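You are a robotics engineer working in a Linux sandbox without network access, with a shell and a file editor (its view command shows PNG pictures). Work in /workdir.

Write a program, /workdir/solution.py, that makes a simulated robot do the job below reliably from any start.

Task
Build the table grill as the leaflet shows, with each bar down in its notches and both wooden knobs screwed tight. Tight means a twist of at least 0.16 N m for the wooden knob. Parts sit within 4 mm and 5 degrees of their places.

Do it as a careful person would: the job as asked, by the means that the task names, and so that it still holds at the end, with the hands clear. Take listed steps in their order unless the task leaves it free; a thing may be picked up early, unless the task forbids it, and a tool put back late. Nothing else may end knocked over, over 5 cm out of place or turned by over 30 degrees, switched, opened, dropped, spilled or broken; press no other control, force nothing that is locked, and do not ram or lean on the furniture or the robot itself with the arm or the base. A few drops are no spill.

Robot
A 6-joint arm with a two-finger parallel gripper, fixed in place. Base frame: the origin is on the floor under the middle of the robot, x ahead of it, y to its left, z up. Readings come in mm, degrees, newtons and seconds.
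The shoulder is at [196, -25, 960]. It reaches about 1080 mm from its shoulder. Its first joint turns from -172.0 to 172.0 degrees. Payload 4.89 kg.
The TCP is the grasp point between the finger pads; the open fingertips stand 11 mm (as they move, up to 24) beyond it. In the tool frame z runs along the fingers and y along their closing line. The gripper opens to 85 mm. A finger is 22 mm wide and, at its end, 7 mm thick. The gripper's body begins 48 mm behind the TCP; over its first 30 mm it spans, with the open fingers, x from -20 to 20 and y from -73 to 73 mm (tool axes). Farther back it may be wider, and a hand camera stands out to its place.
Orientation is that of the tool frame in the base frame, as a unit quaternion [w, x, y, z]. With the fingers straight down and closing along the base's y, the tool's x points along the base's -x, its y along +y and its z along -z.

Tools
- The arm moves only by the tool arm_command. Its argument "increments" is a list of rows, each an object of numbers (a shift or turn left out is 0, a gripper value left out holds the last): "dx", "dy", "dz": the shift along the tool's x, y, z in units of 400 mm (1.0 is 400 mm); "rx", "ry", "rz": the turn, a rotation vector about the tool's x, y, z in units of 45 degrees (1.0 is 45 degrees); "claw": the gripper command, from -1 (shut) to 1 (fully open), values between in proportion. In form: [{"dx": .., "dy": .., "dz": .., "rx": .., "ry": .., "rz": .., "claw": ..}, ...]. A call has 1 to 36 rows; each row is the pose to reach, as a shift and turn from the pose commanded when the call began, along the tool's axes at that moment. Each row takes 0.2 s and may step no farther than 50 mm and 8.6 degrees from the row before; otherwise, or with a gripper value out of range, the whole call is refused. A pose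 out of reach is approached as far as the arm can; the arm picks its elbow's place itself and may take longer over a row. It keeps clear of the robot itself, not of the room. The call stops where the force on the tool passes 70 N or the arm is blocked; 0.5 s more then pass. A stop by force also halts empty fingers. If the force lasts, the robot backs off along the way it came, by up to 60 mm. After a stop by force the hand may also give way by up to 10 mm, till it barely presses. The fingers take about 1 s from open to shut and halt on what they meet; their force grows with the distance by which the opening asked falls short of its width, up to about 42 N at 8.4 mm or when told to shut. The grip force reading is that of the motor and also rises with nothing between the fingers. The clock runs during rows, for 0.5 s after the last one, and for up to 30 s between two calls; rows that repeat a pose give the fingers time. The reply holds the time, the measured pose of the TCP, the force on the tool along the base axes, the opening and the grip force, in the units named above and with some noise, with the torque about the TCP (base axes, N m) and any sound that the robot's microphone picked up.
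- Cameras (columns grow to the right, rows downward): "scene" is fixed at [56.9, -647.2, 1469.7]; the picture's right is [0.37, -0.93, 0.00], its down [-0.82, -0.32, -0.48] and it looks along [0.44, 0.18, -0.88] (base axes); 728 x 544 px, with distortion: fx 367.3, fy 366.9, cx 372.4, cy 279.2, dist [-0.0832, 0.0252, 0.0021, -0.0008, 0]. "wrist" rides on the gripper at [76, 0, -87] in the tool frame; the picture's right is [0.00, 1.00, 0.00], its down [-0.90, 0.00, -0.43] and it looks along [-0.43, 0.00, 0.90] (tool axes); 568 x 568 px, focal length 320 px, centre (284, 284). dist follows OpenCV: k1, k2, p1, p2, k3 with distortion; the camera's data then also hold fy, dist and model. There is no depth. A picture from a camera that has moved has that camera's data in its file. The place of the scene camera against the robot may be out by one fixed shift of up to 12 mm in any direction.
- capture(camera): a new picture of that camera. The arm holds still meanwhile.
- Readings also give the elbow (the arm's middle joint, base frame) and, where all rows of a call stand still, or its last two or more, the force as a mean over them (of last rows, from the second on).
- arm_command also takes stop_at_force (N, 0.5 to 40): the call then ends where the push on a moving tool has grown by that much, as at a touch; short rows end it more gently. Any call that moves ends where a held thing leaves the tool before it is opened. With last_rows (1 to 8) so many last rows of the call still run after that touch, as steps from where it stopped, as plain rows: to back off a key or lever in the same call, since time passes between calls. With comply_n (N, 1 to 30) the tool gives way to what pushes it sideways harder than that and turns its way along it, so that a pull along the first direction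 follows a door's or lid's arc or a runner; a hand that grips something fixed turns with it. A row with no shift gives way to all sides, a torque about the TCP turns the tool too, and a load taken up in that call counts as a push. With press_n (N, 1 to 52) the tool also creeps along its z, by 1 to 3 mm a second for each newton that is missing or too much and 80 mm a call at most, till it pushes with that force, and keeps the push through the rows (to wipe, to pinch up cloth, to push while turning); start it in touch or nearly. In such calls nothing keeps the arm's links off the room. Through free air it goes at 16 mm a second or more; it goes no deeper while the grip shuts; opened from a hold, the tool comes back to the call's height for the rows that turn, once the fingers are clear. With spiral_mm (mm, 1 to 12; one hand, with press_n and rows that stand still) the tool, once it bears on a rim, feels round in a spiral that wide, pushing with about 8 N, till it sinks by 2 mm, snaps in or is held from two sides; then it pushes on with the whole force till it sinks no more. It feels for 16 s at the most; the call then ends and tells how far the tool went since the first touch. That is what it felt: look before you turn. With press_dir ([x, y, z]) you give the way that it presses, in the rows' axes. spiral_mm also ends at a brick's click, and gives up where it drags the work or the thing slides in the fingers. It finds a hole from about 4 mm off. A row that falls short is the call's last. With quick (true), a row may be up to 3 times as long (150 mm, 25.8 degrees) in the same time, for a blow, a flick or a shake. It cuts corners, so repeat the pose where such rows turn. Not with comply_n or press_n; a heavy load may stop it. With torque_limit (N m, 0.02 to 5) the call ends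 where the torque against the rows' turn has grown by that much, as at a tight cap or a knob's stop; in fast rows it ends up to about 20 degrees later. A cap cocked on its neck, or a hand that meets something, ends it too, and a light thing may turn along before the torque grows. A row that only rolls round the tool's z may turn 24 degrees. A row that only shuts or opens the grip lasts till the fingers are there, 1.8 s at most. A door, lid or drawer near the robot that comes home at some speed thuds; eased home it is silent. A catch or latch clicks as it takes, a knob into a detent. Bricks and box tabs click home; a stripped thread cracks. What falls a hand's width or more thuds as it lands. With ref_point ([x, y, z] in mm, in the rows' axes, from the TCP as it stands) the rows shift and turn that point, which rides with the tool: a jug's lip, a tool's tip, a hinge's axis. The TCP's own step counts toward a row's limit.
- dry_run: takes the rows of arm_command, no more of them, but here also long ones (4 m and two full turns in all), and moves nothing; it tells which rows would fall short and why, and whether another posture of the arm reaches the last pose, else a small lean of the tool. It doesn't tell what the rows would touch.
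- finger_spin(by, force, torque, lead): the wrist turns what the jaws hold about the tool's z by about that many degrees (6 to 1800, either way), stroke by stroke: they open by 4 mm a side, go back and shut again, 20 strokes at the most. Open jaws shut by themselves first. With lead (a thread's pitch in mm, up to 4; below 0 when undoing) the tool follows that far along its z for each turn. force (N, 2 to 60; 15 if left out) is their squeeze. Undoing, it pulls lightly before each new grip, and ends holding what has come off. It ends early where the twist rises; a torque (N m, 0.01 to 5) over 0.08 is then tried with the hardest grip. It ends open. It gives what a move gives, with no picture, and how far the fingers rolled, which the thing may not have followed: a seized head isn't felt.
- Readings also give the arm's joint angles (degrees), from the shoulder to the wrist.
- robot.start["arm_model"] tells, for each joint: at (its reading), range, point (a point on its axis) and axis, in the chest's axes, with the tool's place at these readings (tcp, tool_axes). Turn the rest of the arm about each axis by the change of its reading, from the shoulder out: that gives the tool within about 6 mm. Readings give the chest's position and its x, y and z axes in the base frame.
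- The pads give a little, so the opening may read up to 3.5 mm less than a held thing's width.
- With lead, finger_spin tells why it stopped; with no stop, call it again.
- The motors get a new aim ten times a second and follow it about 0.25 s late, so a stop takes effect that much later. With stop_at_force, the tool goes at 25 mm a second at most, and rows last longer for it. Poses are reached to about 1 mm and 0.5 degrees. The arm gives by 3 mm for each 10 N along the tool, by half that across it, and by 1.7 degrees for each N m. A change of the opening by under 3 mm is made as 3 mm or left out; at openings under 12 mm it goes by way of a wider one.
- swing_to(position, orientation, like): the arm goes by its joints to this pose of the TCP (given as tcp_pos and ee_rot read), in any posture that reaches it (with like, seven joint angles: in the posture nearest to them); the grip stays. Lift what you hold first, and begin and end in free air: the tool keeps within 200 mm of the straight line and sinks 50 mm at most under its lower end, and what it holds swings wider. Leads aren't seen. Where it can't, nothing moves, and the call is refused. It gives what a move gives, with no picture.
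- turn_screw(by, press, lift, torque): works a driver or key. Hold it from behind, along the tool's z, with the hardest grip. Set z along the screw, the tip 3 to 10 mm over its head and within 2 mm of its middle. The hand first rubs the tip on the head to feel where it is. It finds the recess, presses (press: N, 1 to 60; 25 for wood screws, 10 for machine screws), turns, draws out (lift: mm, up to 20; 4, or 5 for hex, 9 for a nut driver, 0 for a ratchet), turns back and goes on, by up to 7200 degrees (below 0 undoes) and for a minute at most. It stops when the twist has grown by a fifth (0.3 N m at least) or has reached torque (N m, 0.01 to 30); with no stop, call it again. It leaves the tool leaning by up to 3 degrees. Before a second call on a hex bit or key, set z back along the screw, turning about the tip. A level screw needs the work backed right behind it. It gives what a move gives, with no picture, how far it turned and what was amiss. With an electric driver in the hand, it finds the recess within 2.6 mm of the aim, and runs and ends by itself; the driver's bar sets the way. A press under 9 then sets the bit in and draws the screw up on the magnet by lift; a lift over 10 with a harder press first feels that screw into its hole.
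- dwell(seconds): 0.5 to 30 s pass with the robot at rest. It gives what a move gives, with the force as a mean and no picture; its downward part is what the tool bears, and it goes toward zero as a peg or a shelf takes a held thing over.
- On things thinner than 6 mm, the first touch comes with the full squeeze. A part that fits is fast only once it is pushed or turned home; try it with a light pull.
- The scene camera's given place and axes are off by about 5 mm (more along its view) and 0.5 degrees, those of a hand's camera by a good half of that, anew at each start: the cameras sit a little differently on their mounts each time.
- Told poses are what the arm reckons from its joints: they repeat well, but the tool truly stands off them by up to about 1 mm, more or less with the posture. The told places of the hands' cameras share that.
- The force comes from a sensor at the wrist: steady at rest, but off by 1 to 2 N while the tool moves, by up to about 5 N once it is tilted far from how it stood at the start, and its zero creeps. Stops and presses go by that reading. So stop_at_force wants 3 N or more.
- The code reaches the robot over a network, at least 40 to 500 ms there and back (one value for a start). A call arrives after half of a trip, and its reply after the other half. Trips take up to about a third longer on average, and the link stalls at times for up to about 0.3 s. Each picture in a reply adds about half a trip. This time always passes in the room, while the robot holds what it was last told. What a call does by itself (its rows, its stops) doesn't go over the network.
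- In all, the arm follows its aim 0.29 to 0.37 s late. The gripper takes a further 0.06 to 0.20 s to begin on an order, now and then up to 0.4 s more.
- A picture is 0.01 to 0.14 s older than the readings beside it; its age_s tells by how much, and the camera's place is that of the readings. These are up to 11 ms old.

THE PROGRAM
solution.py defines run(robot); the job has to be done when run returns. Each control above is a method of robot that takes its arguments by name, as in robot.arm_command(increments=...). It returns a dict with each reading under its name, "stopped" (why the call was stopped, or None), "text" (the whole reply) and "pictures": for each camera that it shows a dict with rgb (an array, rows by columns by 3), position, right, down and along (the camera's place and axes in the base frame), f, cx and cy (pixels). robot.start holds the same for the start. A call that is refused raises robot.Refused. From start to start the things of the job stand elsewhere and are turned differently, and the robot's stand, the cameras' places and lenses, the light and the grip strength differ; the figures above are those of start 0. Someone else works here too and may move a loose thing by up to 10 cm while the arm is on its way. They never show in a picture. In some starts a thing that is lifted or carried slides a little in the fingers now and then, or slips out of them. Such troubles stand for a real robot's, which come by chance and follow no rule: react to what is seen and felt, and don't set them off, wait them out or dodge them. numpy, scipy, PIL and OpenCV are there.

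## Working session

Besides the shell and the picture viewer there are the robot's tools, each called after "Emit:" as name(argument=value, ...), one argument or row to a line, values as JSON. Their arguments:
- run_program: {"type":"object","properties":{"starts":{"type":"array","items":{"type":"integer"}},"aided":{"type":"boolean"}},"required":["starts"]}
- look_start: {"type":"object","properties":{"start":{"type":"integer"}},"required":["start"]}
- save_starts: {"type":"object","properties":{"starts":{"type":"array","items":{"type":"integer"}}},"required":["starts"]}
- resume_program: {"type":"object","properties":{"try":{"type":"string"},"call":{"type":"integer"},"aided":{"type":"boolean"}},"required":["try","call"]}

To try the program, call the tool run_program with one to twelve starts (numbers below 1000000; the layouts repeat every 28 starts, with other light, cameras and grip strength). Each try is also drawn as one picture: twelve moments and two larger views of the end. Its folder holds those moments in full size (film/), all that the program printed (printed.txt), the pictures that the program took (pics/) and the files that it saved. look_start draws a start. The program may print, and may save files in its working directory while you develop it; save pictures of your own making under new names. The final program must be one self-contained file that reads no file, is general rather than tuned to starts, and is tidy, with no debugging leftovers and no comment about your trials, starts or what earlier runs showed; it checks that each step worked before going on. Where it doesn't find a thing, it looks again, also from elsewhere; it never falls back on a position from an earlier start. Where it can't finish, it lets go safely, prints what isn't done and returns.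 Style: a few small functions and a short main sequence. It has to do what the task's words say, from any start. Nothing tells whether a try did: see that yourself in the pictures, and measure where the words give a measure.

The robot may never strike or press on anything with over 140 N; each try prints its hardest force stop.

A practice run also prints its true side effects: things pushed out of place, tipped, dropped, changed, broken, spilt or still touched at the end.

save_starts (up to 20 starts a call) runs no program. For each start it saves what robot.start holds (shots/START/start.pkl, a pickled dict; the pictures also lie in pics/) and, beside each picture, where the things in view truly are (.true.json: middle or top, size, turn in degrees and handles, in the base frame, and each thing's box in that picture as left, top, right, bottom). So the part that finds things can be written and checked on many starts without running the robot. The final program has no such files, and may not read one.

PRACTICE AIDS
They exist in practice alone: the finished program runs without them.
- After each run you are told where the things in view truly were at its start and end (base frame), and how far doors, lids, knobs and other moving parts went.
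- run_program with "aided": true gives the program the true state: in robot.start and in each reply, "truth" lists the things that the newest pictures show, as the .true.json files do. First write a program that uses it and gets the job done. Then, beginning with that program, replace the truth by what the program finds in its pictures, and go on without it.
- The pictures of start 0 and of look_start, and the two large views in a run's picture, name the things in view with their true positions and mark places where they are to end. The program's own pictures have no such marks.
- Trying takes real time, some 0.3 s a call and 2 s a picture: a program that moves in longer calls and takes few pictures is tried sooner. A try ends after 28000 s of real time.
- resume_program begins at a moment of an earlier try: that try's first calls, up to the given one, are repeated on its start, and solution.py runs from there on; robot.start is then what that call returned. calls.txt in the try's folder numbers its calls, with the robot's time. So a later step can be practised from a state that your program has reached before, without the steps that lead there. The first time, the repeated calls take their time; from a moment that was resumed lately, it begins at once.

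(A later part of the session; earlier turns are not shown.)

Emit:
run_program(
  starts=[1048,1049,1050,1051,1052,1053,1054,1055,1056,1057],
)

```text
start 1048: the program ran to its end; ended at 1214 s after 400 calls; force stops 0; side effects: none; picture: runs/074_start1048/film.png
truly, at the start (base frame, mm): grill firebox middle [715.0, 209.0, 793.0], turned -87.0 degrees; ash pan middle [603.0, 598.0, 759.0], turned 102.0 degrees; coal grate middle [864.0, 537.0, 760.0], turned 157.0 degrees; notched comb middle [522.0, 154.0, 781.0], turned -87.0 degrees; notched comb middle [560.0, 155.0, 781.0], turned -87.0 degrees; grill bar middle [840.0, -72.0, 791.0], turned -94.0 degrees; grill bar middle [837.0, -110.0, 791.0], turned -94.0 degrees; grill bar middle [834.0, -148.0, 791.0], turned -94.0 degrees; grill bar middle [831.0, -186.0, 791.0], turned -94.0 degrees; grill bar middle [829.0, -224.0, 791.0], turned -94.0 degrees; grill bar middle [826.0, -262.0, 791.0], turned -94.0 degrees; fat gutter middle [527.0, -126.0, 759.0], turned -83.0 degrees; wooden knob middle [683.0, -105.0, 766.0], turned -37.0 degrees; wooden knob middle [654.0, -226.0, 766.0], turned -126.0 degrees; bar rack middle [833.0, -167.0, 775.0], turned -94.0 degrees; comb stand middle [541.0, 154.0, 758.0], turned -87.0 degrees
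truly, at the end (base frame, mm): grill firebox middle [716.0, 209.0, 793.0], turned -87.0 degrees; ash pan middle [740.0, 210.0, 791.0], turned 92.0 degrees; coal grate middle [741.0, 210.0, 813.0], turned 93.0 degrees; notched comb middle [791.0, 212.0, 839.0], turned 93.0 degrees; notched comb middle [690.0, 208.0, 834.0], turned 93.0 degrees; grill bar middle [737.0, 305.0, 853.0], turned -88.0 degrees; grill bar middle [737.0, 267.0, 853.0], turned -88.0 degrees; grill bar middle [739.0, 229.0, 853.0], turned -88.0 degrees; grill bar middle [741.0, 191.0, 853.0], turned -88.0 degrees; grill bar middle [743.0, 153.0, 853.0], turned -88.0 degrees; grill bar middle [743.0, 115.0, 853.0], turned -88.0 degrees; drip cup middle [644.0, 205.0, 793.0], turned 150.0 degrees; fat gutter middle [644.0, 205.0, 827.0], turned 93.0 degrees; wooden knob middle [733.0, 368.0, 839.0], turned -65.0 degrees; wooden knob middle [747.0, 52.0, 839.0], turned -120.0 degrees; comb stand middle [542.0, 155.0, 758.0], turned -87.0 degrees
Setback: the knob has moved
The grill is built.

start 1049: the program ran to its end; ended at 1242 s after 400 calls; force stops 0; side effects: none; picture: runs/074_start1049/film.png
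truly, at the start (base frame, mm): grill firebox middle [787.0, 75.0, 793.0], turned -100.0 degrees; ash pan middle [641.0, 425.0, 759.0], turned 82.0 degrees; coal grate middle [960.0, 416.0, 760.0], turned -97.0 degrees; notched comb middle [544.0, 107.0, 781.0], turned -105.0 degrees; notched comb middle [580.0, 97.0, 781.0], turned -105.0 degrees; grill bar middle [833.0, -179.0, 791.0], turned -94.0 degrees; grill bar middle [830.0, -217.0, 791.0], turned -94.0 degrees; grill bar middle [828.0, -254.0, 791.0], turned -94.0 degrees; grill bar middle [825.0, -292.0, 791.0], turned -94.0 degrees; grill bar middle [823.0, -330.0, 791.0], turned -94.0 degrees; grill bar middle [820.0, -368.0, 791.0], turned -94.0 degrees; drip cup middle [672.0, -182.0, 765.0], turned 74.0 degrees; fat gutter middle [525.0, -162.0, 759.0], turned -92.0 degrees; wooden knob middle [688.0, -403.0, 766.0], turned -89.0 degrees; wooden knob middle [639.0, -255.0, 766.0], turned -26.0 degrees; comb stand middle [562.0, 102.0, 758.0], turned -105.0 degrees
truly, at the end (base frame, mm): grill firebox middle [787.0, 74.0, 793.0], turned -100.0 degrees; ash pan middle [811.0, 70.0, 791.0], turned 79.0 degrees; coal grate middle [811.0, 70.0, 813.0], turned -100.0 degrees; notched comb middle [861.0, 61.0, 839.0], turned -100.0 degrees; notched comb middle [761.0, 78.0, 834.0], turned -100.0 degrees; grill bar middle [828.0, 163.0, 853.0], turned -100.0 degrees; grill bar middle [821.0, 126.0, 853.0], turned -100.0 degrees; grill bar middle [814.0, 89.0, 853.0], turned -100.0 degrees; grill bar middle [808.0, 51.0, 853.0], turned -100.0 degrees; grill bar middle [801.0, 14.0, 853.0], turned -100.0 degrees; grill bar middle [794.0, -24.0, 853.0], turned -100.0 degrees; drip cup middle [716.0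, 86.0, 793.0], turned 87.0 degrees; fat gutter middle [715.0, 86.0, 827.0], turned 80.0 degrees; wooden knob middle [783.0, -86.0, 839.0], turned -59.0 degrees; wooden knob middle [839.0, 225.0, 839.0], turned -80.0 degrees; comb stand middle [562.0, 102.0, 758.0], turned -105.0 degrees
The grill is built.

start 1050: the program ran to its end; ended at 1293 s after 408 calls; force stops 0; side effects: none; picture: runs/074_start1050/film.png
truly, at the start (base frame, mm): grill firebox middle [887.0, 190.0, 793.0], turned -80.0 degrees; ash pan middle [732.0, 504.0, 759.0], turned -77.0 degrees; coal grate middle [974.0, 528.0, 760.0], turned -14.0 degrees; notched comb middle [660.0, 186.0, 781.0], turned -104.0 degrees; notched comb middle [696.0, 176.0, 781.0], turned -104.0 degrees; grill bar middle [869.0, -99.0, 791.0], turned -90.0 degrees; grill bar middle [870.0, -137.0, 791.0], turned -90.0 degrees; grill bar middle [870.0, -175.0, 791.0], turned -90.0 degrees; grill bar middle [870.0, -213.0, 791.0], turned -90.0 degrees; grill bar middle [870.0, -251.0, 791.0], turned -90.0 degrees; grill bar middle [870.0, -289.0, 791.0], turned -90.0 degrees; drip cup middle [701.0, -34.0, 765.0], turned -123.0 degrees; fat gutter middle [636.0, -230.0, 759.0], turned -99.0 degrees; wooden knob middle [705.0, -182.0, 766.0], turned 69.0 degrees; wooden knob middle [711.0, -288.0, 766.0], turned 166.0 degrees; comb stand middle [678.0, 181.0, 758.0], turned -104.0 degrees
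truly, at the end (base frame, mm): grill firebox middle [877.0, 190.0, 793.0], turned -81.0 degrees; ash pan middle [902.0, 193.0, 791.0], turned -80.0 degrees; coal grate middle [902.0, 194.0, 813.0], turned -81.0 degrees; notched comb middle [951.0, 202.0, 839.0], turned 99.0 degrees; notched comb middle [852.0, 186.0, 834.0], turned 99.0 degrees; grill bar middle [886.0, 288.0, 853.0], turned -81.0 degrees; grill bar middle [892.0, 250.0, 853.0], turned -81.0 degrees; grill bar middle [898.0, 213.0, 853.0], turned -81.0 degrees; grill bar middle [905.0, 176.0, 853.0], turned -81.0 degrees; grill bar middle [910.0, 138.0, 853.0], turned -81.0 degrees; grill bar middle [916.0, 100.0, 853.0], turned -81.0 degrees; drip cup middle [806.0, 178.0, 793.0], turned -99.0 degrees; fat gutter middle [806.0, 178.0, 827.0], turned -81.0 degrees; wooden knob middle [876.0, 349.0, 839.0], turned 152.0 degrees; wooden knob middle [927.0, 38.0, 839.0], turned -89.0 degrees; comb stand middle [678.0, 181.0, 758.0], turned -104.0 degrees
The grill is built.

start 1051: the program ran to its end; ended at 1437 s after 404 calls; force stops 0; side effects: none; picture: runs/074_start1051/film.png
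truly, at the start (base frame, mm): grill firebox middle [759.0, 44.0, 793.0], turned -90.0 degrees; ash pan middle [671.0, 370.0, 759.0], turned -76.0 degrees; coal grate middle [889.0, 375.0, 760.0], turned 76.0 degrees; notched comb middle [582.0, 104.0, 781.0], turned -81.0 degrees; notched comb middle [620.0, 111.0, 781.0], turned -81.0 degrees; grill bar middle [818.0, -191.0, 791.0], turned -94.0 degrees; grill bar middle [816.0, -228.0, 791.0], turned -94.0 degrees; grill bar middle [813.0, -266.0, 791.0], turned -94.0 degrees; grill bar middle [811.0, -304.0, 791.0], turned -94.0 degrees; grill bar middle [808.0, -342.0, 791.0], turned -94.0 degrees; grill bar middle [805.0, -380.0, 791.0], turned -94.0 degrees; drip cup middle [912.0, -45.0, 765.0], turned 116.0 degrees; fat gutter middle [669.0, -290.0, 759.0], turned -84.0 degrees; wooden knob middle [855.0, -458.0, 766.0], turned 141.0 degrees; wooden knob middle [588.0, -183.0, 766.0], turned 99.0 degrees
truly, at the end (base frame, mm): grill firebox middle [762.0, 46.0, 793.0], turned -88.0 degrees; ash pan middle [787.0, 46.0, 791.0], turned -88.0 degrees; coal grate middle [787.0, 46.0, 813.0], turned 91.0 degrees; notched comb middle [837.0, 48.0, 839.0], turned -88.0 degrees; notched comb middle [737.0, 45.0, 834.0], turned -88.0 degrees; grill bar middle [784.0, 142.0, 853.0], turned -88.0 degrees; grill bar middle [785.0, 104.0, 853.0], turned -88.0 degrees; grill bar middle [785.0, 66.0, 853.0], turned -88.0 degrees; grill bar middle [786.0, 28.0, 853.0], turned -88.0 degrees; grill bar middle [788.0, -10.0, 853.0], turned -88.0 degrees; grill bar middle [789.0, -48.0, 853.0], turned -88.0 degrees; drip cup middle [690.0, 44.0, 793.0], turned 125.0 degrees; fat gutter middle [689.0, 43.0, 827.0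], turned -88.0 degrees; wooden knob middle [792.0, -112.0, 839.0], turned -96.0 degrees; wooden knob middle [782.0, 204.0, 839.0], turned 142.0 degrees; comb stand middle [601.0, 107.0, 758.0], turned -81.0 degrees
The grill is built.

start 1052: the program ran to its end; ended at 1707 s after 530 calls; force stops 0; side effects: none; picture: runs/074_start1052/film.png
truly, at the start (base frame, mm): grill firebox middle [930.0, 167.0, 793.0], turned -85.0 degrees; ash pan middle [741.0, 457.0, 759.0], turned -90.0 degrees; coal grate middle [960.0, 488.0, 760.0], turned 25.0 degrees; notched comb middle [735.0, 158.0, 781.0], turned -76.0 degrees; notched comb middle [771.0, 167.0, 781.0], turned -76.0 degrees; grill bar middle [908.0, -82.0, 791.0], turned -92.0 degrees; grill bar middle [907.0, -120.0, 791.0], turned -92.0 degrees; grill bar middle [906.0, -158.0, 791.0], turned -92.0 degrees; grill bar middle [905.0, -196.0, 791.0], turned -92.0 degrees; grill bar middle [904.0, -234.0, 791.0], turned -92.0 degrees; grill bar middle [903.0, -272.0, 791.0], turned -92.0 degrees; drip cup middle [675.0, -125.0, 765.0], turned -34.0 degrees; fat gutter middle [1003.0, -403.0, 759.0], turned -3.0 degrees; wooden knob middle [709.0, -55.0, 766.0], turned -152.0 degrees; wooden knob middle [713.0, -241.0, 766.0], turned -135.0 degrees; comb stand middle [753.0, 162.0, 758.0], turned -76.0 degrees
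truly, at the end (base frame, mm): grill firebox middle [883.0, 156.0, 793.0], turned -76.0 degrees; ash pan middle [907.0, 162.0, 791.0], turned -76.0 degrees; coal grate middle [908.0, 163.0, 813.0], turned 104.0 degrees; notched comb middle [956.0, 175.0, 839.0], turned -76.0 degrees; notched comb middle [858.0, 150.0, 834.0], turned -76.0 degrees; grill bar middle [902.0, 181.0, 853.0], turned -76.0 degrees; grill bar middle [911.0, 144.0, 853.0], turned -76.0 degrees; grill bar middle [903.0, -243.0, 791.0], turned -92.0 degrees; grill bar middle [903.0, -281.0, 791.0], turned -92.0 degrees; drip cup middle [813.0, 138.0, 793.0], turned 6.0 degrees; fat gutter middle [814.0, 139.0, 827.0], turned -76.0 degrees; wooden knob middle [946.0, 9.0, 839.0], turned 164.0 degrees; bar rack middle [905.0, -186.0, 775.0], turned -92.0 degrees
Setback: the hand was stopped, or lost its load, as it rose
Setback: the hand met something above the bar
Setback: the hand met something above the bar
Setback: the hand met something above the bar
Setback: the hand met something above the bar
Setback: the hand met something above the bar
Setback: the hand met something above the bar
Not built in: bar, bar

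start 1053: the program ran to its end; ended at 1194 s after 395 calls; force stops 0; side effects: none; picture: runs/074_start1053/film.png
truly, at the start (base frame, mm): grill firebox middle [883.0, 119.0, 793.0], turned -96.0 degrees; ash pan middle [738.0, 426.0, 759.0], turned -81.0 degrees; coal grate middle [996.0, 457.0, 760.0], turned -72.0 degrees; notched comb middle [689.0, 87.0, 781.0], turned -92.0 degrees; notched comb middle [727.0, 86.0, 781.0], turned -92.0 degrees; grill bar middle [927.0, -121.0, 791.0], turned -85.0 degrees; grill bar middle [930.0, -159.0, 791.0], turned -85.0 degrees; grill bar middle [933.0, -197.0, 791.0], turned -85.0 degrees; grill bar middle [936.0, -235.0, 791.0], turned -85.0 degrees; grill bar middle [939.0, -273.0, 791.0], turned -85.0 degrees; grill bar middle [943.0, -311.0, 791.0], turned -85.0 degrees; drip cup middle [791.0, -148.0, 765.0], turned -78.0 degrees; fat gutter middle [667.0, -181.0, 759.0], turned 79.0 degrees; wooden knob middle [752.0, -239.0, 766.0], turned -160.0 degrees; wooden knob middle [739.0, -373.0, 766.0], turned 55.0 degrees; comb stand middle [708.0, 87.0, 758.0], turned -92.0 degrees
truly, at the end (base frame, mm): grill firebox middle [882.0, 115.0, 793.0], turned -89.0 degrees; ash pan middle [906.0, 116.0, 791.0], turned -90.0 degrees; coal grate middle [907.0, 116.0, 813.0], turned -90.0 degrees; notched comb middle [957.0, 116.0, 839.0], turned -89.0 degrees; notched comb middle [856.0, 116.0, 834.0], turned -89.0 degrees; grill bar middle [904.0, 211.0, 853.0], turned -90.0 degrees; grill bar middle [905.0, 173.0, 853.0], turned -90.0 degrees; grill bar middle [906.0, 135.0, 853.0], turned -90.0 degrees; grill bar middle [906.0, 97.0, 853.0], turned -90.0 degrees; grill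 bar middle [907.0, 59.0, 853.0], turned -90.0 degrees; grill bar middle [907.0, 21.0, 853.0], turned 90.0 degrees; drip cup middle [810.0, 115.0, 793.0], turned -60.0 degrees; fat gutter middle [809.0, 115.0, 827.0], turned 91.0 degrees; wooden knob middle [905.0, 274.0, 839.0], turned 142.0 degrees; wooden knob middle [908.0, -42.0, 839.0], turned -128.0 degrees; comb stand middle [708.0, 87.0, 758.0], turned -92.0 degrees
The grill is built.

start 1054: the program ran to its end; ended at 1501 s after 454 calls; force stops 0; side effects: none; picture: runs/074_start1054/film.png
truly, at the start (base frame, mm): grill firebox middle [946.0, 160.0, 793.0], turned -101.0 degrees; ash pan middle [726.0, 498.0, 759.0], turned -85.0 degrees; coal grate middle [955.0, 520.0, 760.0], turned 123.0 degrees; notched comb middle [697.0, 145.0, 781.0], turned -106.0 degrees; notched comb middle [733.0, 135.0, 781.0], turned -106.0 degrees; grill bar middle [918.0, -74.0, 791.0], turned -90.0 degrees; grill bar middle [918.0, -112.0, 791.0], turned -90.0 degrees; grill bar middle [918.0, -150.0, 791.0], turned -90.0 degrees; grill bar middle [918.0, -188.0, 791.0], turned -90.0 degrees; grill bar middle [918.0, -226.0, 791.0], turned -90.0 degrees; grill bar middle [918.0, -264.0, 791.0], turned -90.0 degrees; drip cup middle [766.0, -53.0, 765.0], turned -84.0 degrees; fat gutter middle [677.0, -126.0, 759.0], turned -87.0 degrees; wooden knob middle [771.0, -125.0, 766.0], turned -54.0 degrees; wooden knob middle [765.0, -234.0, 766.0], turned 87.0 degrees
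truly, at the end (base frame, mm): grill firebox middle [888.0, 141.0, 793.0], turned -85.0 degrees; ash pan middle [913.0, 143.0, 791.0], turned -84.0 degrees; coal grate middle [913.0, 144.0, 813.0], turned 95.0 degrees; notched comb middle [963.0, 147.0, 839.0], turned 95.0 degrees; notched comb middle [864.0, 138.0, 834.0], turned 95.0 degrees; grill bar middle [903.0, 237.0, 853.0], turned -84.0 degrees; grill bar middle [907.0, 199.0, 853.0], turned -84.0 degrees; grill bar middle [910.0, 161.0, 853.0], turned -84.0 degrees; grill bar middle [914.0, 123.0, 853.0], turned -84.0 degrees; grill bar middle [918.0, 86.0, 853.0], turned -84.0 degrees; grill bar middle [922.0, 48.0, 853.0], turned -84.0 degrees; drip cup middle [816.0, 134.0, 793.0], turned -73.0 degrees; fat gutter middle [816.0, 133.0, 827.0], turned -84.0 degrees; wooden knob middle [898.0, 300.0, 839.0], turned -79.0 degrees; wooden knob middle [928.0, -14.0, 839.0], turned 154.0 degrees; comb stand middle [715.0, 140.0, 758.0], turned -106.0 degrees
Setback: the hand was stopped, or lost its load, as it rose
The grill is built.

start 1055: the program ran to its end; ended at 1251 s after 398 calls; force stops 0; side effects: none; picture: runs/074_start1055/film.png
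truly, at the start (base frame, mm): grill firebox middle [780.0, 109.0, 793.0], turned -87.0 degrees; ash pan middle [633.0, 548.0, 759.0], turned 86.0 degrees; coal grate middle [876.0, 435.0, 760.0], turned -153.0 degrees; notched comb middle [577.0, 107.0, 781.0], turned -84.0 degrees; notched comb middle [614.0, 112.0, 781.0], turned -84.0 degrees; grill bar middle [824.0, -130.0, 791.0], turned -88.0 degrees; grill bar middle [826.0, -168.0, 791.0], turned -88.0 degrees; grill bar middle [827.0, -206.0, 791.0], turned -88.0 degrees; grill bar middle [828.0, -244.0, 791.0], turned -88.0 degrees; grill bar middle [829.0, -282.0, 791.0], turned -88.0 degrees; grill bar middle [831.0, -320.0, 791.0], turned -88.0 degrees; drip cup middle [670.0, -346.0, 765.0], turned -159.0 degrees; fat gutter middle [605.0, -283.0, 759.0], turned 86.0 degrees; wooden knob middle [596.0, -79.0, 766.0], turned -156.0 degrees; wooden knob middle [834.0, -446.0, 766.0], turned 132.0 degrees; comb stand middle [595.0, 109.0, 758.0], turned -84.0 degrees
truly, at the end (base frame, mm): grill firebox middle [779.0, 109.0, 793.0], turned -87.0 degrees; ash pan middle [804.0, 111.0, 791.0], turned 93.0 degrees; coal grate middle [804.0, 111.0, 813.0], turned 93.0 degrees; notched comb middle [854.0, 114.0, 839.0], turned -87.0 degrees; notched comb middle [754.0, 108.0, 834.0], turned -87.0 degrees; grill bar middle [800.0, 206.0, 853.0], turned -87.0 degrees; grill bar middle [801.0, 168.0, 853.0], turned -87.0 degrees; grill bar middle [803.0, 130.0, 853.0], turned -87.0 degrees; grill bar middle [804.0, 92.0, 853.0], turned -87.0 degrees; grill bar middle [806.0, 54.0, 853.0], turned -87.0 degrees; grill bar middle [807.0, 16.0, 853.0], turned -87.0 degrees; drip cup middle [707.0, 106.0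, 793.0], turned -121.0 degrees; fat gutter middle [708.0, 106.0, 827.0], turned 93.0 degrees; wooden knob middle [797.0, 268.0, 839.0], turned 142.0 degrees; wooden knob middle [811.0, -47.0, 839.0], turned -127.0 degrees; comb stand middle [595.0, 109.0, 758.0], turned -84.0 degrees
The grill is built.

start 1056: the program ran to its end; ended at 1982 s after 628 calls; force stops 0; side effects: none; picture: runs/074_start1056/film.png
truly, at the start (base frame, mm): grill firebox middle [741.0, 56.0, 793.0], turned -87.0 degrees; ash pan middle [587.0, 360.0, 759.0], turned 81.0 degrees; coal grate middle [809.0, 381.0, 760.0], turned -61.0 degrees; notched comb middle [537.0, -7.0, 781.0], turned -79.0 degrees; notched comb middle [574.0, 0.0, 781.0], turned -79.0 degrees; grill bar middle [791.0, -176.0, 791.0], turned -83.0 degrees; grill bar middle [796.0, -213.0, 791.0], turned -83.0 degrees; grill bar middle [800.0, -251.0, 791.0], turned -83.0 degrees; grill bar middle [805.0, -289.0, 791.0], turned -83.0 degrees; grill bar middle [810.0, -326.0, 791.0], turned -83.0 degrees; grill bar middle [815.0, -364.0, 791.0], turned -83.0 degrees; drip cup middle [614.0, -188.0, 765.0], turned -165.0 degrees; fat gutter middle [630.0, -344.0, 759.0], turned -70.0 degrees; wooden knob middle [699.0, -503.0, 766.0], turned 90.0 degrees; wooden knob middle [553.0, -174.0, 766.0], turned 109.0 degrees; comb stand middle [556.0, -3.0, 758.0], turned -79.0 degrees
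truly, at the end (base frame, mm): grill firebox middle [743.0, 57.0, 793.0], turned -88.0 degrees; ash pan middle [767.0, 58.0, 791.0], turned 92.0 degrees; coal grate middle [767.0, 57.0, 813.0], turned -88.0 degrees; notched comb middle [536.0, -7.0, 781.0], turned -80.0 degrees; notched comb middle [572.0, 9.0, 781.0], turned -80.0 degrees; grill bar middle [791.0, -176.0, 791.0], turned -83.0 degrees; grill bar middle [796.0, -213.0, 791.0], turned -83.0 degrees; grill bar middle [800.0, -251.0, 791.0], turned -83.0 degrees; grill bar middle [805.0, -289.0, 791.0], turned -83.0 degrees; grill bar middle [810.0, -326.0, 791.0], turned -83.0 degrees; grill bar middle [815.0, -364.0, 791.0], turned -83.0 degrees; drip cup middle [671.0, 54.0, 793.0], turned -105.0 degrees; fat gutter middle [671.0, 55.0, 827.0], turned -88.0 degrees; wooden knob middle [773.0, -100.0, 839.0], turned 92.0 degrees; comb stand middle [555.0, -4.0, 758.0], turned -80.0 degrees; bar rack middle [803.0, -270.0, 775.0], turned -83.0 degrees
Setback: the hand was stopped, or lost its load, as it rose
Setback: the comb didn't go into its seat
Setback: the comb didn't go into its seat
Setback: the comb didn't go into its seat
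Setback: the comb didn't go into its seat
Setback: the comb didn't go into its seat
Setback: the comb didn't go into its seat
Setback: the comb didn't go into its seat
Not built in: comb, comb, bar, bar, bar, bar, bar, bar

start 1057: the program ran to its end; ended at 1335 s after 403 calls; force stops 0; side effects: none; picture: runs/074_start1057/film.png
truly, at the start (base frame, mm): grill firebox middle [728.0, 243.0, 793.0], turned -91.0 degrees; ash pan middle [620.0, 626.0, 759.0], turned 72.0 degrees; coal grate middle [883.0, 572.0, 760.0], turned -58.0 degrees; notched comb middle [543.0, 308.0, 781.0], turned -95.0 degrees; notched comb middle [581.0, 304.0, 781.0], turned -95.0 degrees; grill bar middle [833.0, -65.0, 791.0], turned -111.0 degrees; grill bar middle [819.0, -101.0, 791.0], turned -111.0 degrees; grill bar middle [806.0, -136.0, 791.0], turned -111.0 degrees; grill bar middle [792.0, -172.0, 791.0], turned -111.0 degrees; grill bar middle [778.0, -207.0, 791.0], turned -111.0 degrees; grill bar middle [765.0, -243.0, 791.0], turned -111.0 degrees; drip cup middle [860.0, 33.0, 765.0], turned -88.0 degrees; fat gutter middle [535.0, -127.0, 759.0], turned -92.0 degrees; wooden knob middle [597.0, -111.0, 766.0], turned -23.0 degrees; wooden knob middle [629.0, -202.0, 766.0], turned -51.0 degrees; comb stand middle [562.0, 306.0, 758.0], turned -95.0 degrees
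truly, at the end (base frame, mm): grill firebox middle [728.0, 242.0, 793.0], turned -91.0 degrees; ash pan middle [753.0, 241.0, 791.0], turned 89.0 degrees; coal grate middle [753.0, 240.0, 813.0], turned -91.0 degrees; notched comb middle [803.0, 240.0, 839.0], turned -91.0 degrees; notched comb middle [703.0, 243.0, 834.0], turned -91.0 degrees; grill bar middle [755.0, 336.0, 853.0], turned -92.0 degrees; grill bar middle [754.0, 298.0, 853.0], turned -92.0 degrees; grill bar middle [753.0, 261.0, 853.0], turned -92.0 degrees; grill bar middle [753.0, 222.0, 853.0], turned -92.0 degrees; grill bar middle [751.0, 185.0, 853.0], turned -92.0 degrees; grill bar middle [751.0, 147.0, 853.0], turned -92.0 degrees; drip cup middle [656.0, 244.0, 793.0], turned -96.0 degrees; fat gutter middle [657.0, 244.0, 827.0], turned 89.0 degrees; wooden knob middle [757.0, 399.0, 839.0], turned -49.0 degrees; wooden knob middle [749.0, 83.0, 839.0], turned -76.0 degrees; comb stand middle [562.0, 306.0, 758.0], turned -95.0 degrees
Setback: the knob has moved
The grill is built.
```

```bash
cd /workdir; ls runs/074_start1052 | head; ls runs/074_start1052/pics | wc -l; grep -n "" runs/074_start1052/calls.txt | sed -n '330,420p' | cut -c1-200; cat dev/pk.py
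```

```text
calls.txt
film
film.png
pics
printed.txt
solution.py
306
330:330 1147.4 s arm_command
331:331 1147.5 s capture
332:332 1151.7 s arm_command
333:333 1153.0 s arm_command
334:334 1154.6 s arm_command
335:335 1154.7 s capture
336:336 1156.0 s arm_command
337:337 1158.6 s arm_command
338:338 1158.7 s capture
339:339 1160.9 s arm_command
340:340 1164.4 s arm_command
341:341 1164.5 s capture
342:342 1169.6 s arm_command
343:343 1170.9 s arm_command
344:344 1170.9 s capture
345:345 1175.1 s arm_command
346:346 1176.9 s arm_command
347:347 1179.8 s arm_command
348:348 1181.1 s arm_command
349:349 1182.8 s arm_command
350:350 1184.0 s arm_command
351:351 1186.5 s arm_command
352:352 1186.5 s capture
353:353 1191.2 s arm_command
354:354 1192.7 s arm_command
355:355 1192.7 s capture
356:356 1197.0 s arm_command
357:357 1198.4 s arm_command
358:358 1200.7 s arm_command
359:359 1203.8 s arm_command
360:360 1204.9 s arm_command
361:361 1204.9 s capture
362:362 1208.9 s arm_command
363:363 1210.2 s arm_command
364:364 1211.8 s arm_command
365:365 1211.9 s capture
366:366 1213.2 s arm_command
367:367 1215.9 s arm_command
368:368 1215.9 s capture
369:369 1218.7 s arm_command
370:370 1221.5 s arm_command
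371:371 1221.6 s capture
372:372 1226.7 s arm_command
373:373 1228.0 s arm_command
374:374 1228.0 s capture
375:375 1232.2 s arm_command
376:376 1233.7 s arm_command
377:377 1236.5 s arm_command
378:378 1237.8 s arm_command
379:379 1239.5 s arm_command
380:380 1240.9 s arm_command
381:381 1243.4 s arm_command
382:382 1243.4 s capture
383:383 1247.8 s arm_command
384:384 1249.3 s arm_command
385:385 1249.3 s capture
386:386 1253.5 s arm_command
387:387 1255.0 s arm_command
388:388 1257.3 s arm_command
389:389 1260.5 s arm_command
390:390 1261.6 s arm_command
391:391 1261.6 s capture
392:392 1265.2 s arm_command
393:393 1266.7 s arm_command
394:394 1268.3 s arm_command
395:395 1268.4 s capture
396:396 1269.7 s arm_command
397:397 1272.2 s arm_command
398:398 1272.2 s capture
399:399 1275.3 s arm_command
400:400 1278.2 s arm_command
401:401 1278.2 s capture
402:402 1282.9 s arm_command
403:403 1284.1 s arm_command
404:404 1284.2 s capture
405:405 1288.3 s arm_command
406:406 1289.8 s arm_command
407:407 1290.7 s arm_command
408:408 1292.4 s arm_command
409:409 1294.1 s arm_command
410:410 1295.3 s arm_command
411:411 1298.7 s arm_command
412:412 1298.7 s capture
413:413 1302.3 s arm_command
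414:414 1302.3 s capture
415:415 1308.5 s arm_command
416:416 1308.5 s capture
417:417 1319.2 s arm_command
418:418 1319.3 s capture
419:419 1323.4 s arm_command
420:420 1324.9 s arm_command
# tiles of wrist pictures: pk.py run call call ...
import sys,glob,json,cv2,numpy as np
def caps(run):
    c=[int(l.split()[0]) for l in open(f'/workdir/runs/{run}/calls.txt') if 'capture' in l]
    fs=sorted(glob.glob(f'/workdir/runs/{run}/pics/*_wrist.json'),key=lambda f:int(f.split('/')[-1].split('_')[0]))[1:]
    return dict(zip(c,fs))
def tile(f,txt,n=400):
    im=cv2.resize(cv2.imread(f[:-5]+'.png'),(n,n),interpolation=cv2.INTER_AREA); cv2.putText(im,txt,(5,18),0,.6,(0,255,255),2); return im
if __name__=='__main__':
    T=[]; run=None
    for a in sys.argv[1:]:
        if 'start' in a: run=a; M=caps(run); continue
        k=min(c for c in M if c>=int(a)); T.append(tile(M[k],f'{run[9:]} {k}',420))
    T+=[T[0]*0]*(-len(T)%3)
    cv2.imwrite('/workdir/t.png',np.vstack([np.hstack(T[i:i+3]) for i in range(0,len(T),3)]))
```

View /workdir/runs/074_start1052/film.png

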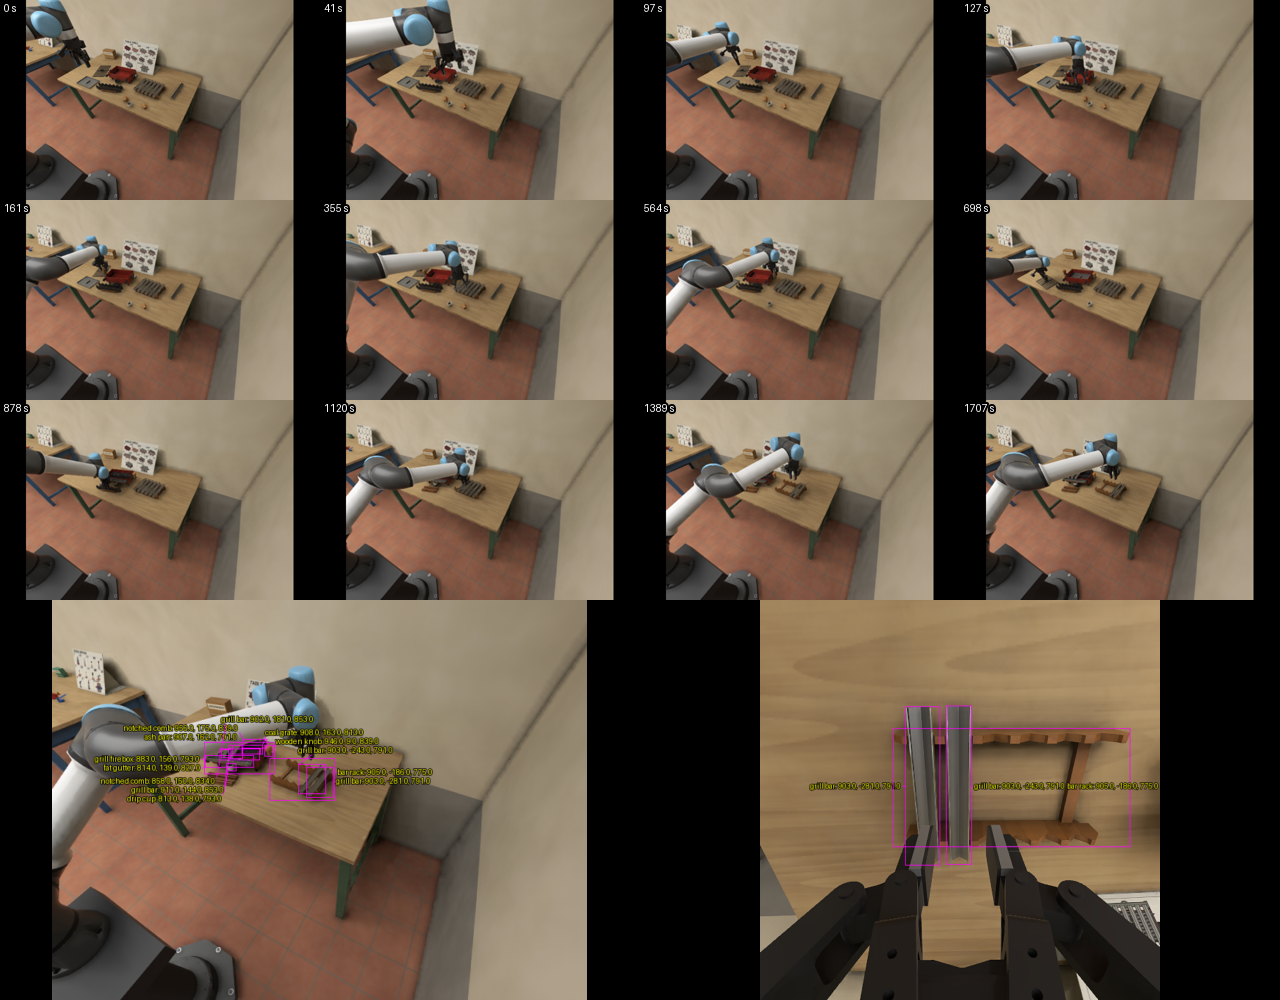

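```bash
cd /workdir && grep capture runs/074_start1052/calls.txt | tail -42 | awk '{printf "%s(%s) ",$1,$2}'; cd dev && python pk.py 074_start1052 401 404 412 418 421 428 431 436 439
```

```text
425(1332.5) 427(1336.1) 429(1342.3) 431(1351.0) 433(1355.0) 435(1361.6) 438(1384.2) 442(1391.8) 444(1395.3) 446(1401.5) 448(1411.2) 450(1414.8) 452(1421.0) 455(1445.1) 459(1452.8) 461(1456.4) 463(1462.6) 465(1472.9) 467(1476.5) 469(1482.7) 472(1505.0) 476(1512.4) 478(1516.4) 480(1522.6) 482(1532.7) 484(1536.7) 486(1542.9) 489(1566.0) 493(1573.4) 495(1577.0) 497(1583.4) 499(1593.2) 501(1596.8) 503(1603.1) 507(1630.7) 511(1641.2) 513(1645.2) 515(1651.5) 517(1661.3) 519(1665.3) 521(1671.5) 524(1694.9) 
```

View /workdir/t.png

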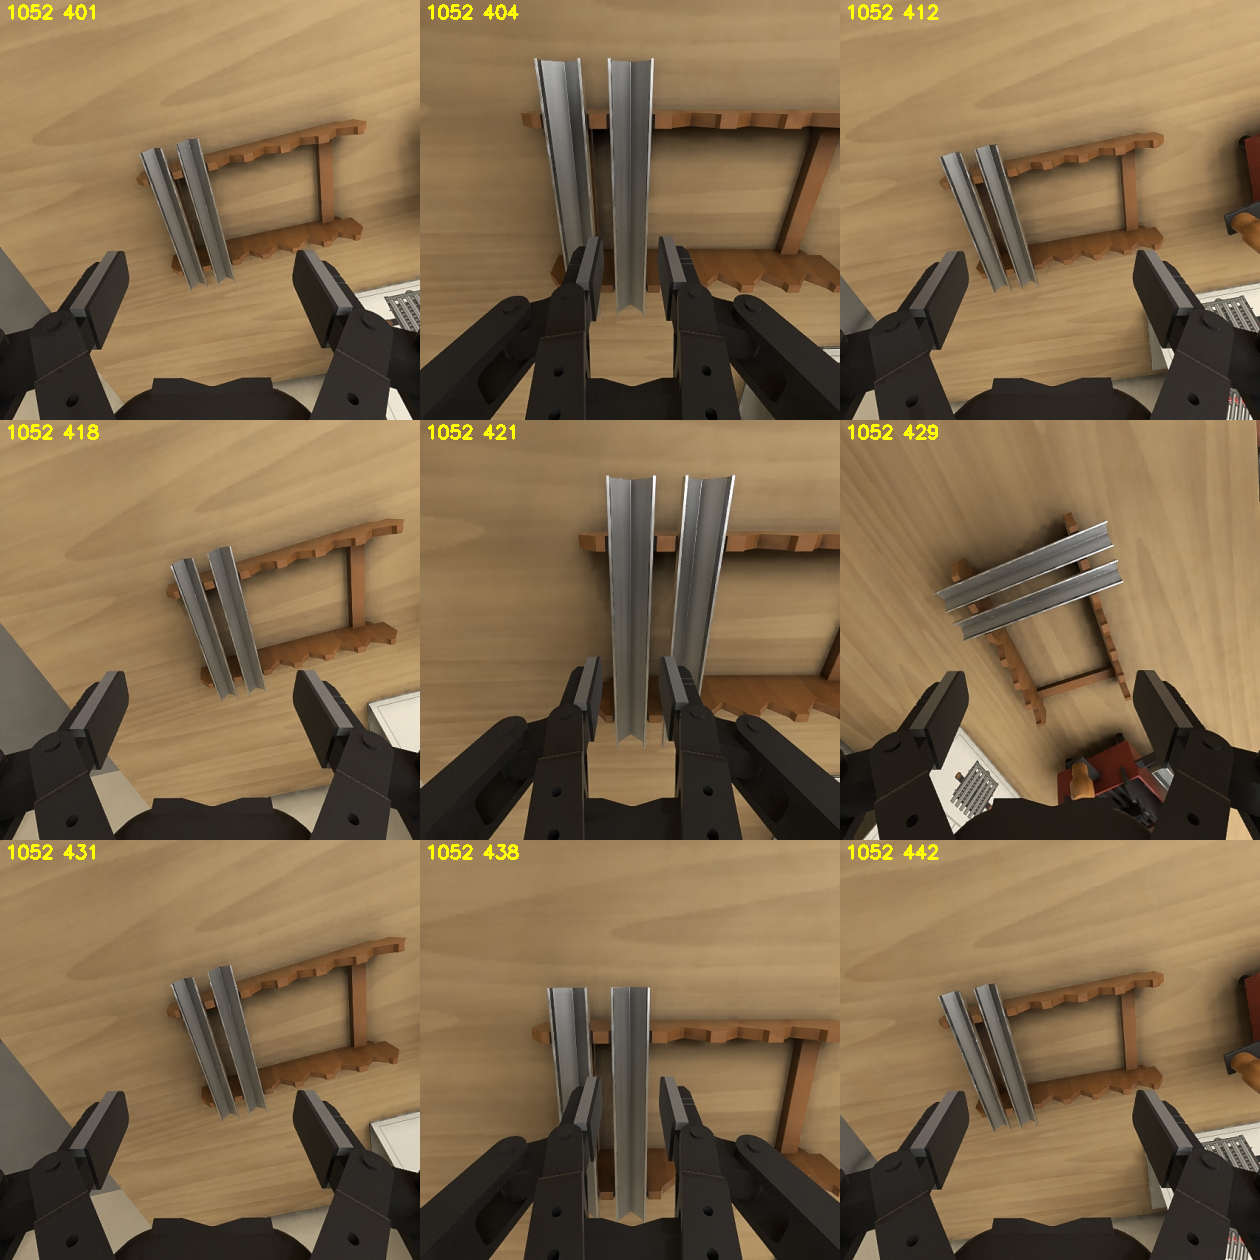

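```bash
cd /workdir && ls dev; cat dev/mk.sh; grep capture runs/074_start1056/calls.txt | sed -n '60,140p' | awk '{printf "%s(%s) ",$1,$2}'
```

```text
all10.pkl
arm2.py
b1.py
base.py
br.sh
br2.sh
calruns.pkl
cb1.py
cb2.py
cb3.py
cb4.py
cb5.py
cb6.py
cb7.py
cb8.py
chk.py
col.py
combcases.pkl
core.py
cupv.py
cupv2.py
cupv3.py
cupv4.py
cupv5.py
data.py
drops.py
ds.py
dt.py
dt2.py
dt3.py
dv.py
e.py
ex1.py
ex2.py
ex3.py
ex4.py
ex5.py
ex6.py
ex7.py
ex8.py
f1.py
far.py
fb10.pkl
ff.py
ff2.py
fit2.py
fit3.py
fit4.py
fitdims.py
g1.py
g2.py
g3.py
g4.py
g5.py
h1.py
h2.py
h3.py
h4.py
h5.py
h6.py
hand.py
inj2.py
inj3.py
inj4.py
inj5.py
inject.py
jaws.pkl
k1.py
k2.py
k3.py
k4.py
layouts.png
lib.py
lint.py
log.py
m0.png
m1.py
m18.png
m2.py
m27.png
m3.py
m9.png
mk.sh
mk4.sh
mki.sh
models.py
mont.py
mounts.pkl
mover.py
mv.py
o1.txt
o2.txt
ov.py
p1.py
p2.py
p3.py
pk.py
reach.py
reg.py
resume.py
s1.py
s2.py
sim.py
slip.py
sub.py
t.png
t2.png
t_bar.png
t_comb.png
t_gutter.png
t_knob.png
tile.py
truth.py
tum.py
un.py
v1.py
v2.py
v3.py
v4.py
v5.py
v6.py
vis.py
wrap.py
x1.py
x2.py
x3.py
x4.py
x5.py
x6.py
x7.py
cd /workdir; cat src/*.py dev/log.py > solution.py; cd /tmp && python3 -c "import sys; sys.path.insert(0,'/workdir'); import solution"
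219(856.6) 223(861.5) 226(865.6) 228(869.1) 230(873.1) 235(888.0) 238(892.0) 240(896.0) 242(900.0) 252(928.7) 255(934.4) 257(937.9) 259(941.5) 261(952.2) 263(956.2) 265(962.1) 268(1000.5) 274(1012.1) 277(1016.2) 279(1020.1) 281(1024.1) 286(1039.6) 289(1043.7) 291(1047.3) 293(1051.5) 298(1066.8) 301(1070.9) 303(1074.8) 305(1078.8) 315(1108.7) 318(1113.7) 320(1117.3) 322(1120.8) 324(1131.7) 326(1135.2) 328(1141.2) 331(1179.5) 337(1190.9) 340(1195.0) 342(1198.9) 344(1202.9) 349(1218.0) 352(1222.0) 354(1226.0) 356(1230.0) 361(1245.5) 364(1249.6) 366(1253.6) 368(1257.5) 378(1284.7) 381(1289.7) 383(1293.7) 385(1297.2) 387(1307.7) 389(1311.2) 391(1317.2) 394(1355.6) 400(1367.7) 403(1371.8) 405(1375.3) 407(1379.2) 412(1394.1) 415(1398.2) 417(1402.1) 419(1406.1) 424(1421.3) 427(1425.4) 429(1429.5) 431(1433.1) 441(1461.5) 444(1466.9) 446(1470.4) 448(1474.4) 450(1484.6) 452(1488.7) 454(1494.7) 457(1533.1) 463(1544.6) 466(1548.7) 468(1552.2) 470(1556.2) 
```

```bash
cd /workdir && sh dev/mk.sh && wc -l solution.py
```

```text
1716 solution.py
```

```bash
cd /workdir && cat dev/log.py dev/resume.py; cd dev && python pk.py 074_start1056 200 205 210 214 219 223 226 235 252
```

```text
# ---- dev logging
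from types import SimpleNamespace
import time as _time, pickle as _pickle, json as _json
np.set_printoptions(precision=1,suppress=True,linewidth=200)
_f=open('log.txt','w',buffering=1); _S=SimpleNamespace(n=0,t=0,truth=[],depth=0,bench=None,pic=0,w=85,states={},fits=[])
_NAMES={'grill firebox':'firebox','wooden knob':'knob','fat gutter':'gutter','notched comb':'comb','grill bar':'bar'}
def _log(*a): print(f'{_S.n:3d} {_S.t:4.0f}',*a,file=_f)
_g=open('brief.txt','w',buffering=1)
def _b(x): _g.write(x+' '); _g.flush()
def _v(v): return ','.join('%.0f'%x for x in np.round(v)+0.)
def _nm(sh): return next((k for k,v in SHAPES.items() if v is sh),'?')
def _mid(name,T): return apply(T,(0,0,11.5) if name=='bar' else SHAPES[name].middle)
def _truth(name,T):
    c=_mid(name,T); L=[t for t in _S.truth if _NAMES.get(t['name'],t['name'])==name]
    return min(L,key=lambda t:norm(c-t['centre'])) if L else None
def _true(name,T):
    t=_truth(name,T); return f"true{np.array(t['centre'])-_mid(name,T)} tilt{t['tilt']}" if t else ''
class _R:
    def __init__(s,r): s.r=r; s.start=r.start; s.Refused=r.Refused
    def __getattr__(s,k):
        fn=getattr(s.r,k)
        def call(**a):
            r=fn(**a); _S.n+=1; _S.t=r.get('time',_S.t)
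            if k=='capture':
                _S.truth=r.get('truth',[]); B=_S.bench
                if B: _S.states[_S.n]=dict(offset=B.arm.offset,width=B.arm.reply['opening'],box=None if B.box is None else B.box.pose,things=[(t.name,t.pose.copy(),t.seat,t.grip if t is B.held else None) for t in B.things],mount=B.mount,camera=B.camera,level=B.level,truth=_S.truth,at=r['pictures']['wrist']['position']); _pickle.dump(_S.states,open('states.pkl','wb'))
            else:
                extra={x:v for x,v in a.items() if x not in('increments','press_dir','force','lead')}
                odd=[l for l in r['text'].split('\n') if any(w in l for w in('sound','reach','heard'))]
                if extra or r['stopped'] or odd or (k=='arm_command' and len(a['increments'])==2 and abs(r['opening']-_S.w)>1): _log('   ',k[:6],*(f'{x[:6]}={v}' for x,v in extra.items()),np.array(r['tcp_pos']),'F',np.array(r['wrist_force']),'Mz',r['moment'][2],'w',r['opening'],(r['stopped'] or '')[11:40],*[o[:200] for o in odd],*[x[-22:] for x in r['text'].split('\n') if 'first touch' in x])
                if 'spiral_mm' in a: _b('SP'+''.join(x.split(':')[1].replace(' ','') for x in r['text'].split('\n') if 'first touch' in x))
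                if 'torque_limit' in a: _b(f"Mz{r['moment'][2]}")
                if odd: _b(f'[{_S.n} '+odd[0][:60]+']')
                if r['stopped'] and (not extra or 'left the' in r['stopped']): _b(f'[{_S.n} '+r['stopped'][8:45]+' '+_v(r['tcp_pos'])+']')
            _S.w=r.get('opening',_S.w)
            return r
        return call
_fit=fit
def fit(shape,T,views,leeway,axes=None,others=()):
    P,e=_fit(shape,T,views,leeway,axes,others)
    if not _S.depth:
        A=frame(apply(T,shape.middle)) if axes is None else axes; d=unscrew(inv(A)@P@inv(T)@A)
        _log('  fit',_nm(shape),len(views),leeway[0],f'{e:.2f}',d,'hand' if axes is not None else '',_true(_nm(shape),P)); _S.fits.append((e,d))
    return P,e
def _wrap(name,quiet=False,show=None,before=None):
    fn=globals()[name]
    def w(*a,**k):
        if before: before(*a)
        if not show: _log(name,*[x if isinstance(x,str) else getattr(x,'name','') for x in a[1:]])
        _S.depth+=quiet; t=_time.process_time()
        try: r=fn(*a,**k)
        except Mishap as m:
            if not getattr(m,'told',0): m.told=1; _b(f'!!{_S.n} {m}'); _log('!! MISHAP',name,m)
            raise
        finally: _S.depth-=quiet
        if show and not _S.depth: _log(name,show(r,*a),f'cpu{_time.process_time()-t:.0f}')
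        return r
    globals()[name]=w
_lean=lambda T:'%.0f'%np.degrees(np.arccos(-T[2,2]*.99999))
_tag=lambda x:(lambda *a:_b(x))
_wrap('find',True,lambda r,b,n,*a:n+' '+' '.join(_true(n,T) for T in r))
_wrap('find_firebox',True,lambda r,b:_true('firebox',b.box.pose)+f' level {b.level:.1f}')
_wrap('tumbled',True,lambda r,b,t,v,*a:(lambda x:_b("TUM"+x[4:]) or x)('none' if r is None else ",".join(_true(t.name,r).split()).replace("[,","[").replace(",]","]")+'/%.0f'%np.degrees(np.arccos(r[2,2]*.9999))))
_wrap('sight',False,lambda r,b,t:(r or _b('unseen'),f'{t.name} {r} '+_true(t.name,t.pose))[1])
_wrap('survey',True,lambda r,b,*a:(missing(b) and _b(str(missing(b))) or '')+' '.join(t.name[:4]+str(t.pose[:2,3].round().astype(int)) for t in b.things),_tag('SURVEY'))
_wrap('detour',False,lambda r,b,t,s,g:f'{t.name} starts {len(s)} goals {len(g)} found {bool(r)}',_tag('DETOUR'))
_wrap('hop',False,lambda r,*a:_b('HOP'*r) or str(r)); _wrap('haul',before=_tag('HAUL')); _wrap('seek',before=_tag('SEEK')); _wrap('find_holder',True,lambda r,b,n,v:str(b.loose(HOLDERS[n])[0].pose[:2,3]))
_wrap('take',before=lambda b,t,g,T:(g.cost>=40 and _b(f'COST{g.cost:.0f}')) or _log(f'  grasp {[*GRASPS[t.name],*MAKESHIFT.get(t.name,())].index(g)} w{g.width} lean {_lean(T)} slant {np.degrees(np.arcsin(T[2,1])):.0f} q6 {joints(T,180)[5]:.0f}'))
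_wrap('build_in',before=lambda b,n,s:_b(f'\n{_S.n} {n.split()[-1]}:'))
_wrap('set_down',before=_tag('SETDOWN'))
for _n in ('put','tighten','inspect'): _wrap(_n)
_th=take_hold
def take_hold(b,n,g,T):
    if n.name=='firebox': _b('DRAG')
    return _th(b,n,g,T)
_in=inspect
def inspect(b,t):
    _S.fits=[]
    try: _in(b,t)
    finally:
        F=_S.fits
        if F and F[0][0]<.55: _b(f'B{F[0][0]*100:.0f}')
        for (a,_),(c,d) in zip(F[1::2],F[2::2]):
            if a<.48 or c>a+.04: _b(f'V{a*100:.0f}/{c*100:.0f}({_v(d)})')
_sg=see_grip
def see_grip(bench,view):
    th=bench.held; N=view.tcp@inv(th.grasp.pose); t=_truth(th.name,N)
    if t:
        d=(np.array(t['centre'])-_mid(th.name,N))@view.tcp[:3,:3]; dt=t['tilt']-np.degrees(np.arccos(N[2,2]*.99999)); _log('  in hand true',d,round(dt))
        if norm(d)>3 or abs(dt)>2: _b(f'T({_v(d)};{dt:.0f})')
    g0=th.grip; _S.fits=[]; _sg(bench,view); (a,_),(c,d)=_S.fits[0],_S.fits[-1]
    if th.grip is not g0 or c>a+.04: _b(('SLID' if th.grip is not g0 else 'H')+f'{a*100:.0f}/{c*100:.0f}({_v(d)})')
_lo=lower
def lower(bench,seat):
    _S.fits=[]; r=_lo(bench,seat)
    if _S.fits: _b('SITS%.0f/%.0f'%(_S.fits[0][0]*100,_S.fits[1][0]*100))
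    return r
_lg=let_go
def let_go(bench,w):
    if bench.held:
        z=(inv(bench.box.pose)@bench.arm.pose@bench.held.grip)[2,3]; _log('  let go at z',round(z,1)); _b(f'z{z:.1f}')
    return _lg(bench,w)
_init=Bench.__init__
def _i(s,r): _init(s,r); _S.bench=s
Bench.__init__=_i
_run=run
def run(robot):
    try: _run(_R(robot))
    except SystemExit: print('aborted')
    finally: _b(f'\nEND {_S.n} t{_S.t:.0f} cpu{_time.process_time():.0f}\n'); _log('END cpu',round(_time.process_time()))
_at=attempt; _S.lost=0; _S.patience=1
def attempt(action,bench,*d):
    n=_S.n; ok=_at(action,bench,*d)
    _S.lost=_S.lost+1 if not ok and open('brief.txt').read().endswith('grasped ') else 0
    if _S.lost>=_S.patience: _b('ABORT'); raise SystemExit
    return ok
# usage: resume.py run capture_call step  -> solution.py that restores the bench from that state and goes on at STEPS[step]
import sys,pickle,subprocess,numpy as np
run,call,step=sys.argv[1],int(sys.argv[2]),int(sys.argv[3])
S=pickle.load(open(f'runs/{run}/states.pkl','rb')); s=S[call]; jaws=s.get('jaws',S[min(S)]['camera']@np.linalg.inv(s['camera']))
subprocess.run(['sh','dev/mk.sh'])
L=lambda a:'None' if a is None else 'np.array(%r)'%np.round(a,9).tolist()
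code=f'''
_run2=run
def run(robot):
    robot.start['pictures']=dict(wrist=dict(right=(1,0,0),down=(0,1,0),along=(0,0,1),position=(0,0,0))); _run2(robot)
def find_firebox(bench):
    global survey
    bench.mount,bench.camera,bench.level={L(s['mount'])},{L(s['camera'])},{s['level']}
    a=bench.arm; a.jaws={L(jaws)}; a.note(a.reply,1); a.width=round(a.reply['opening'])
    for n,T,seat in [{','.join('(%r,%s,%s)'%(n,L(T),L(seat)) for n,T,seat,_ in s['things'])}]:
        t=bench.add(n,T); t.seat=seat
        if seat is not None: t.seat=min((S for m,S in STEPS if m==n),key=lambda S:norm(S-seat)); t.checked=True
        if n not in('firebox','leaflet'): bench.ground=np.r_[bench.ground,apply(T,SHAPES[n].points)[:,:2]]
    bench.box=bench.things[0]; STEPS[:]=STEPS[{step}:{int(sys.argv[4]) if len(sys.argv)>4 else 99}]
    old=survey
    def survey(*a):
        global survey
        survey=old
'''
open('solution.py','a').write(code)
```

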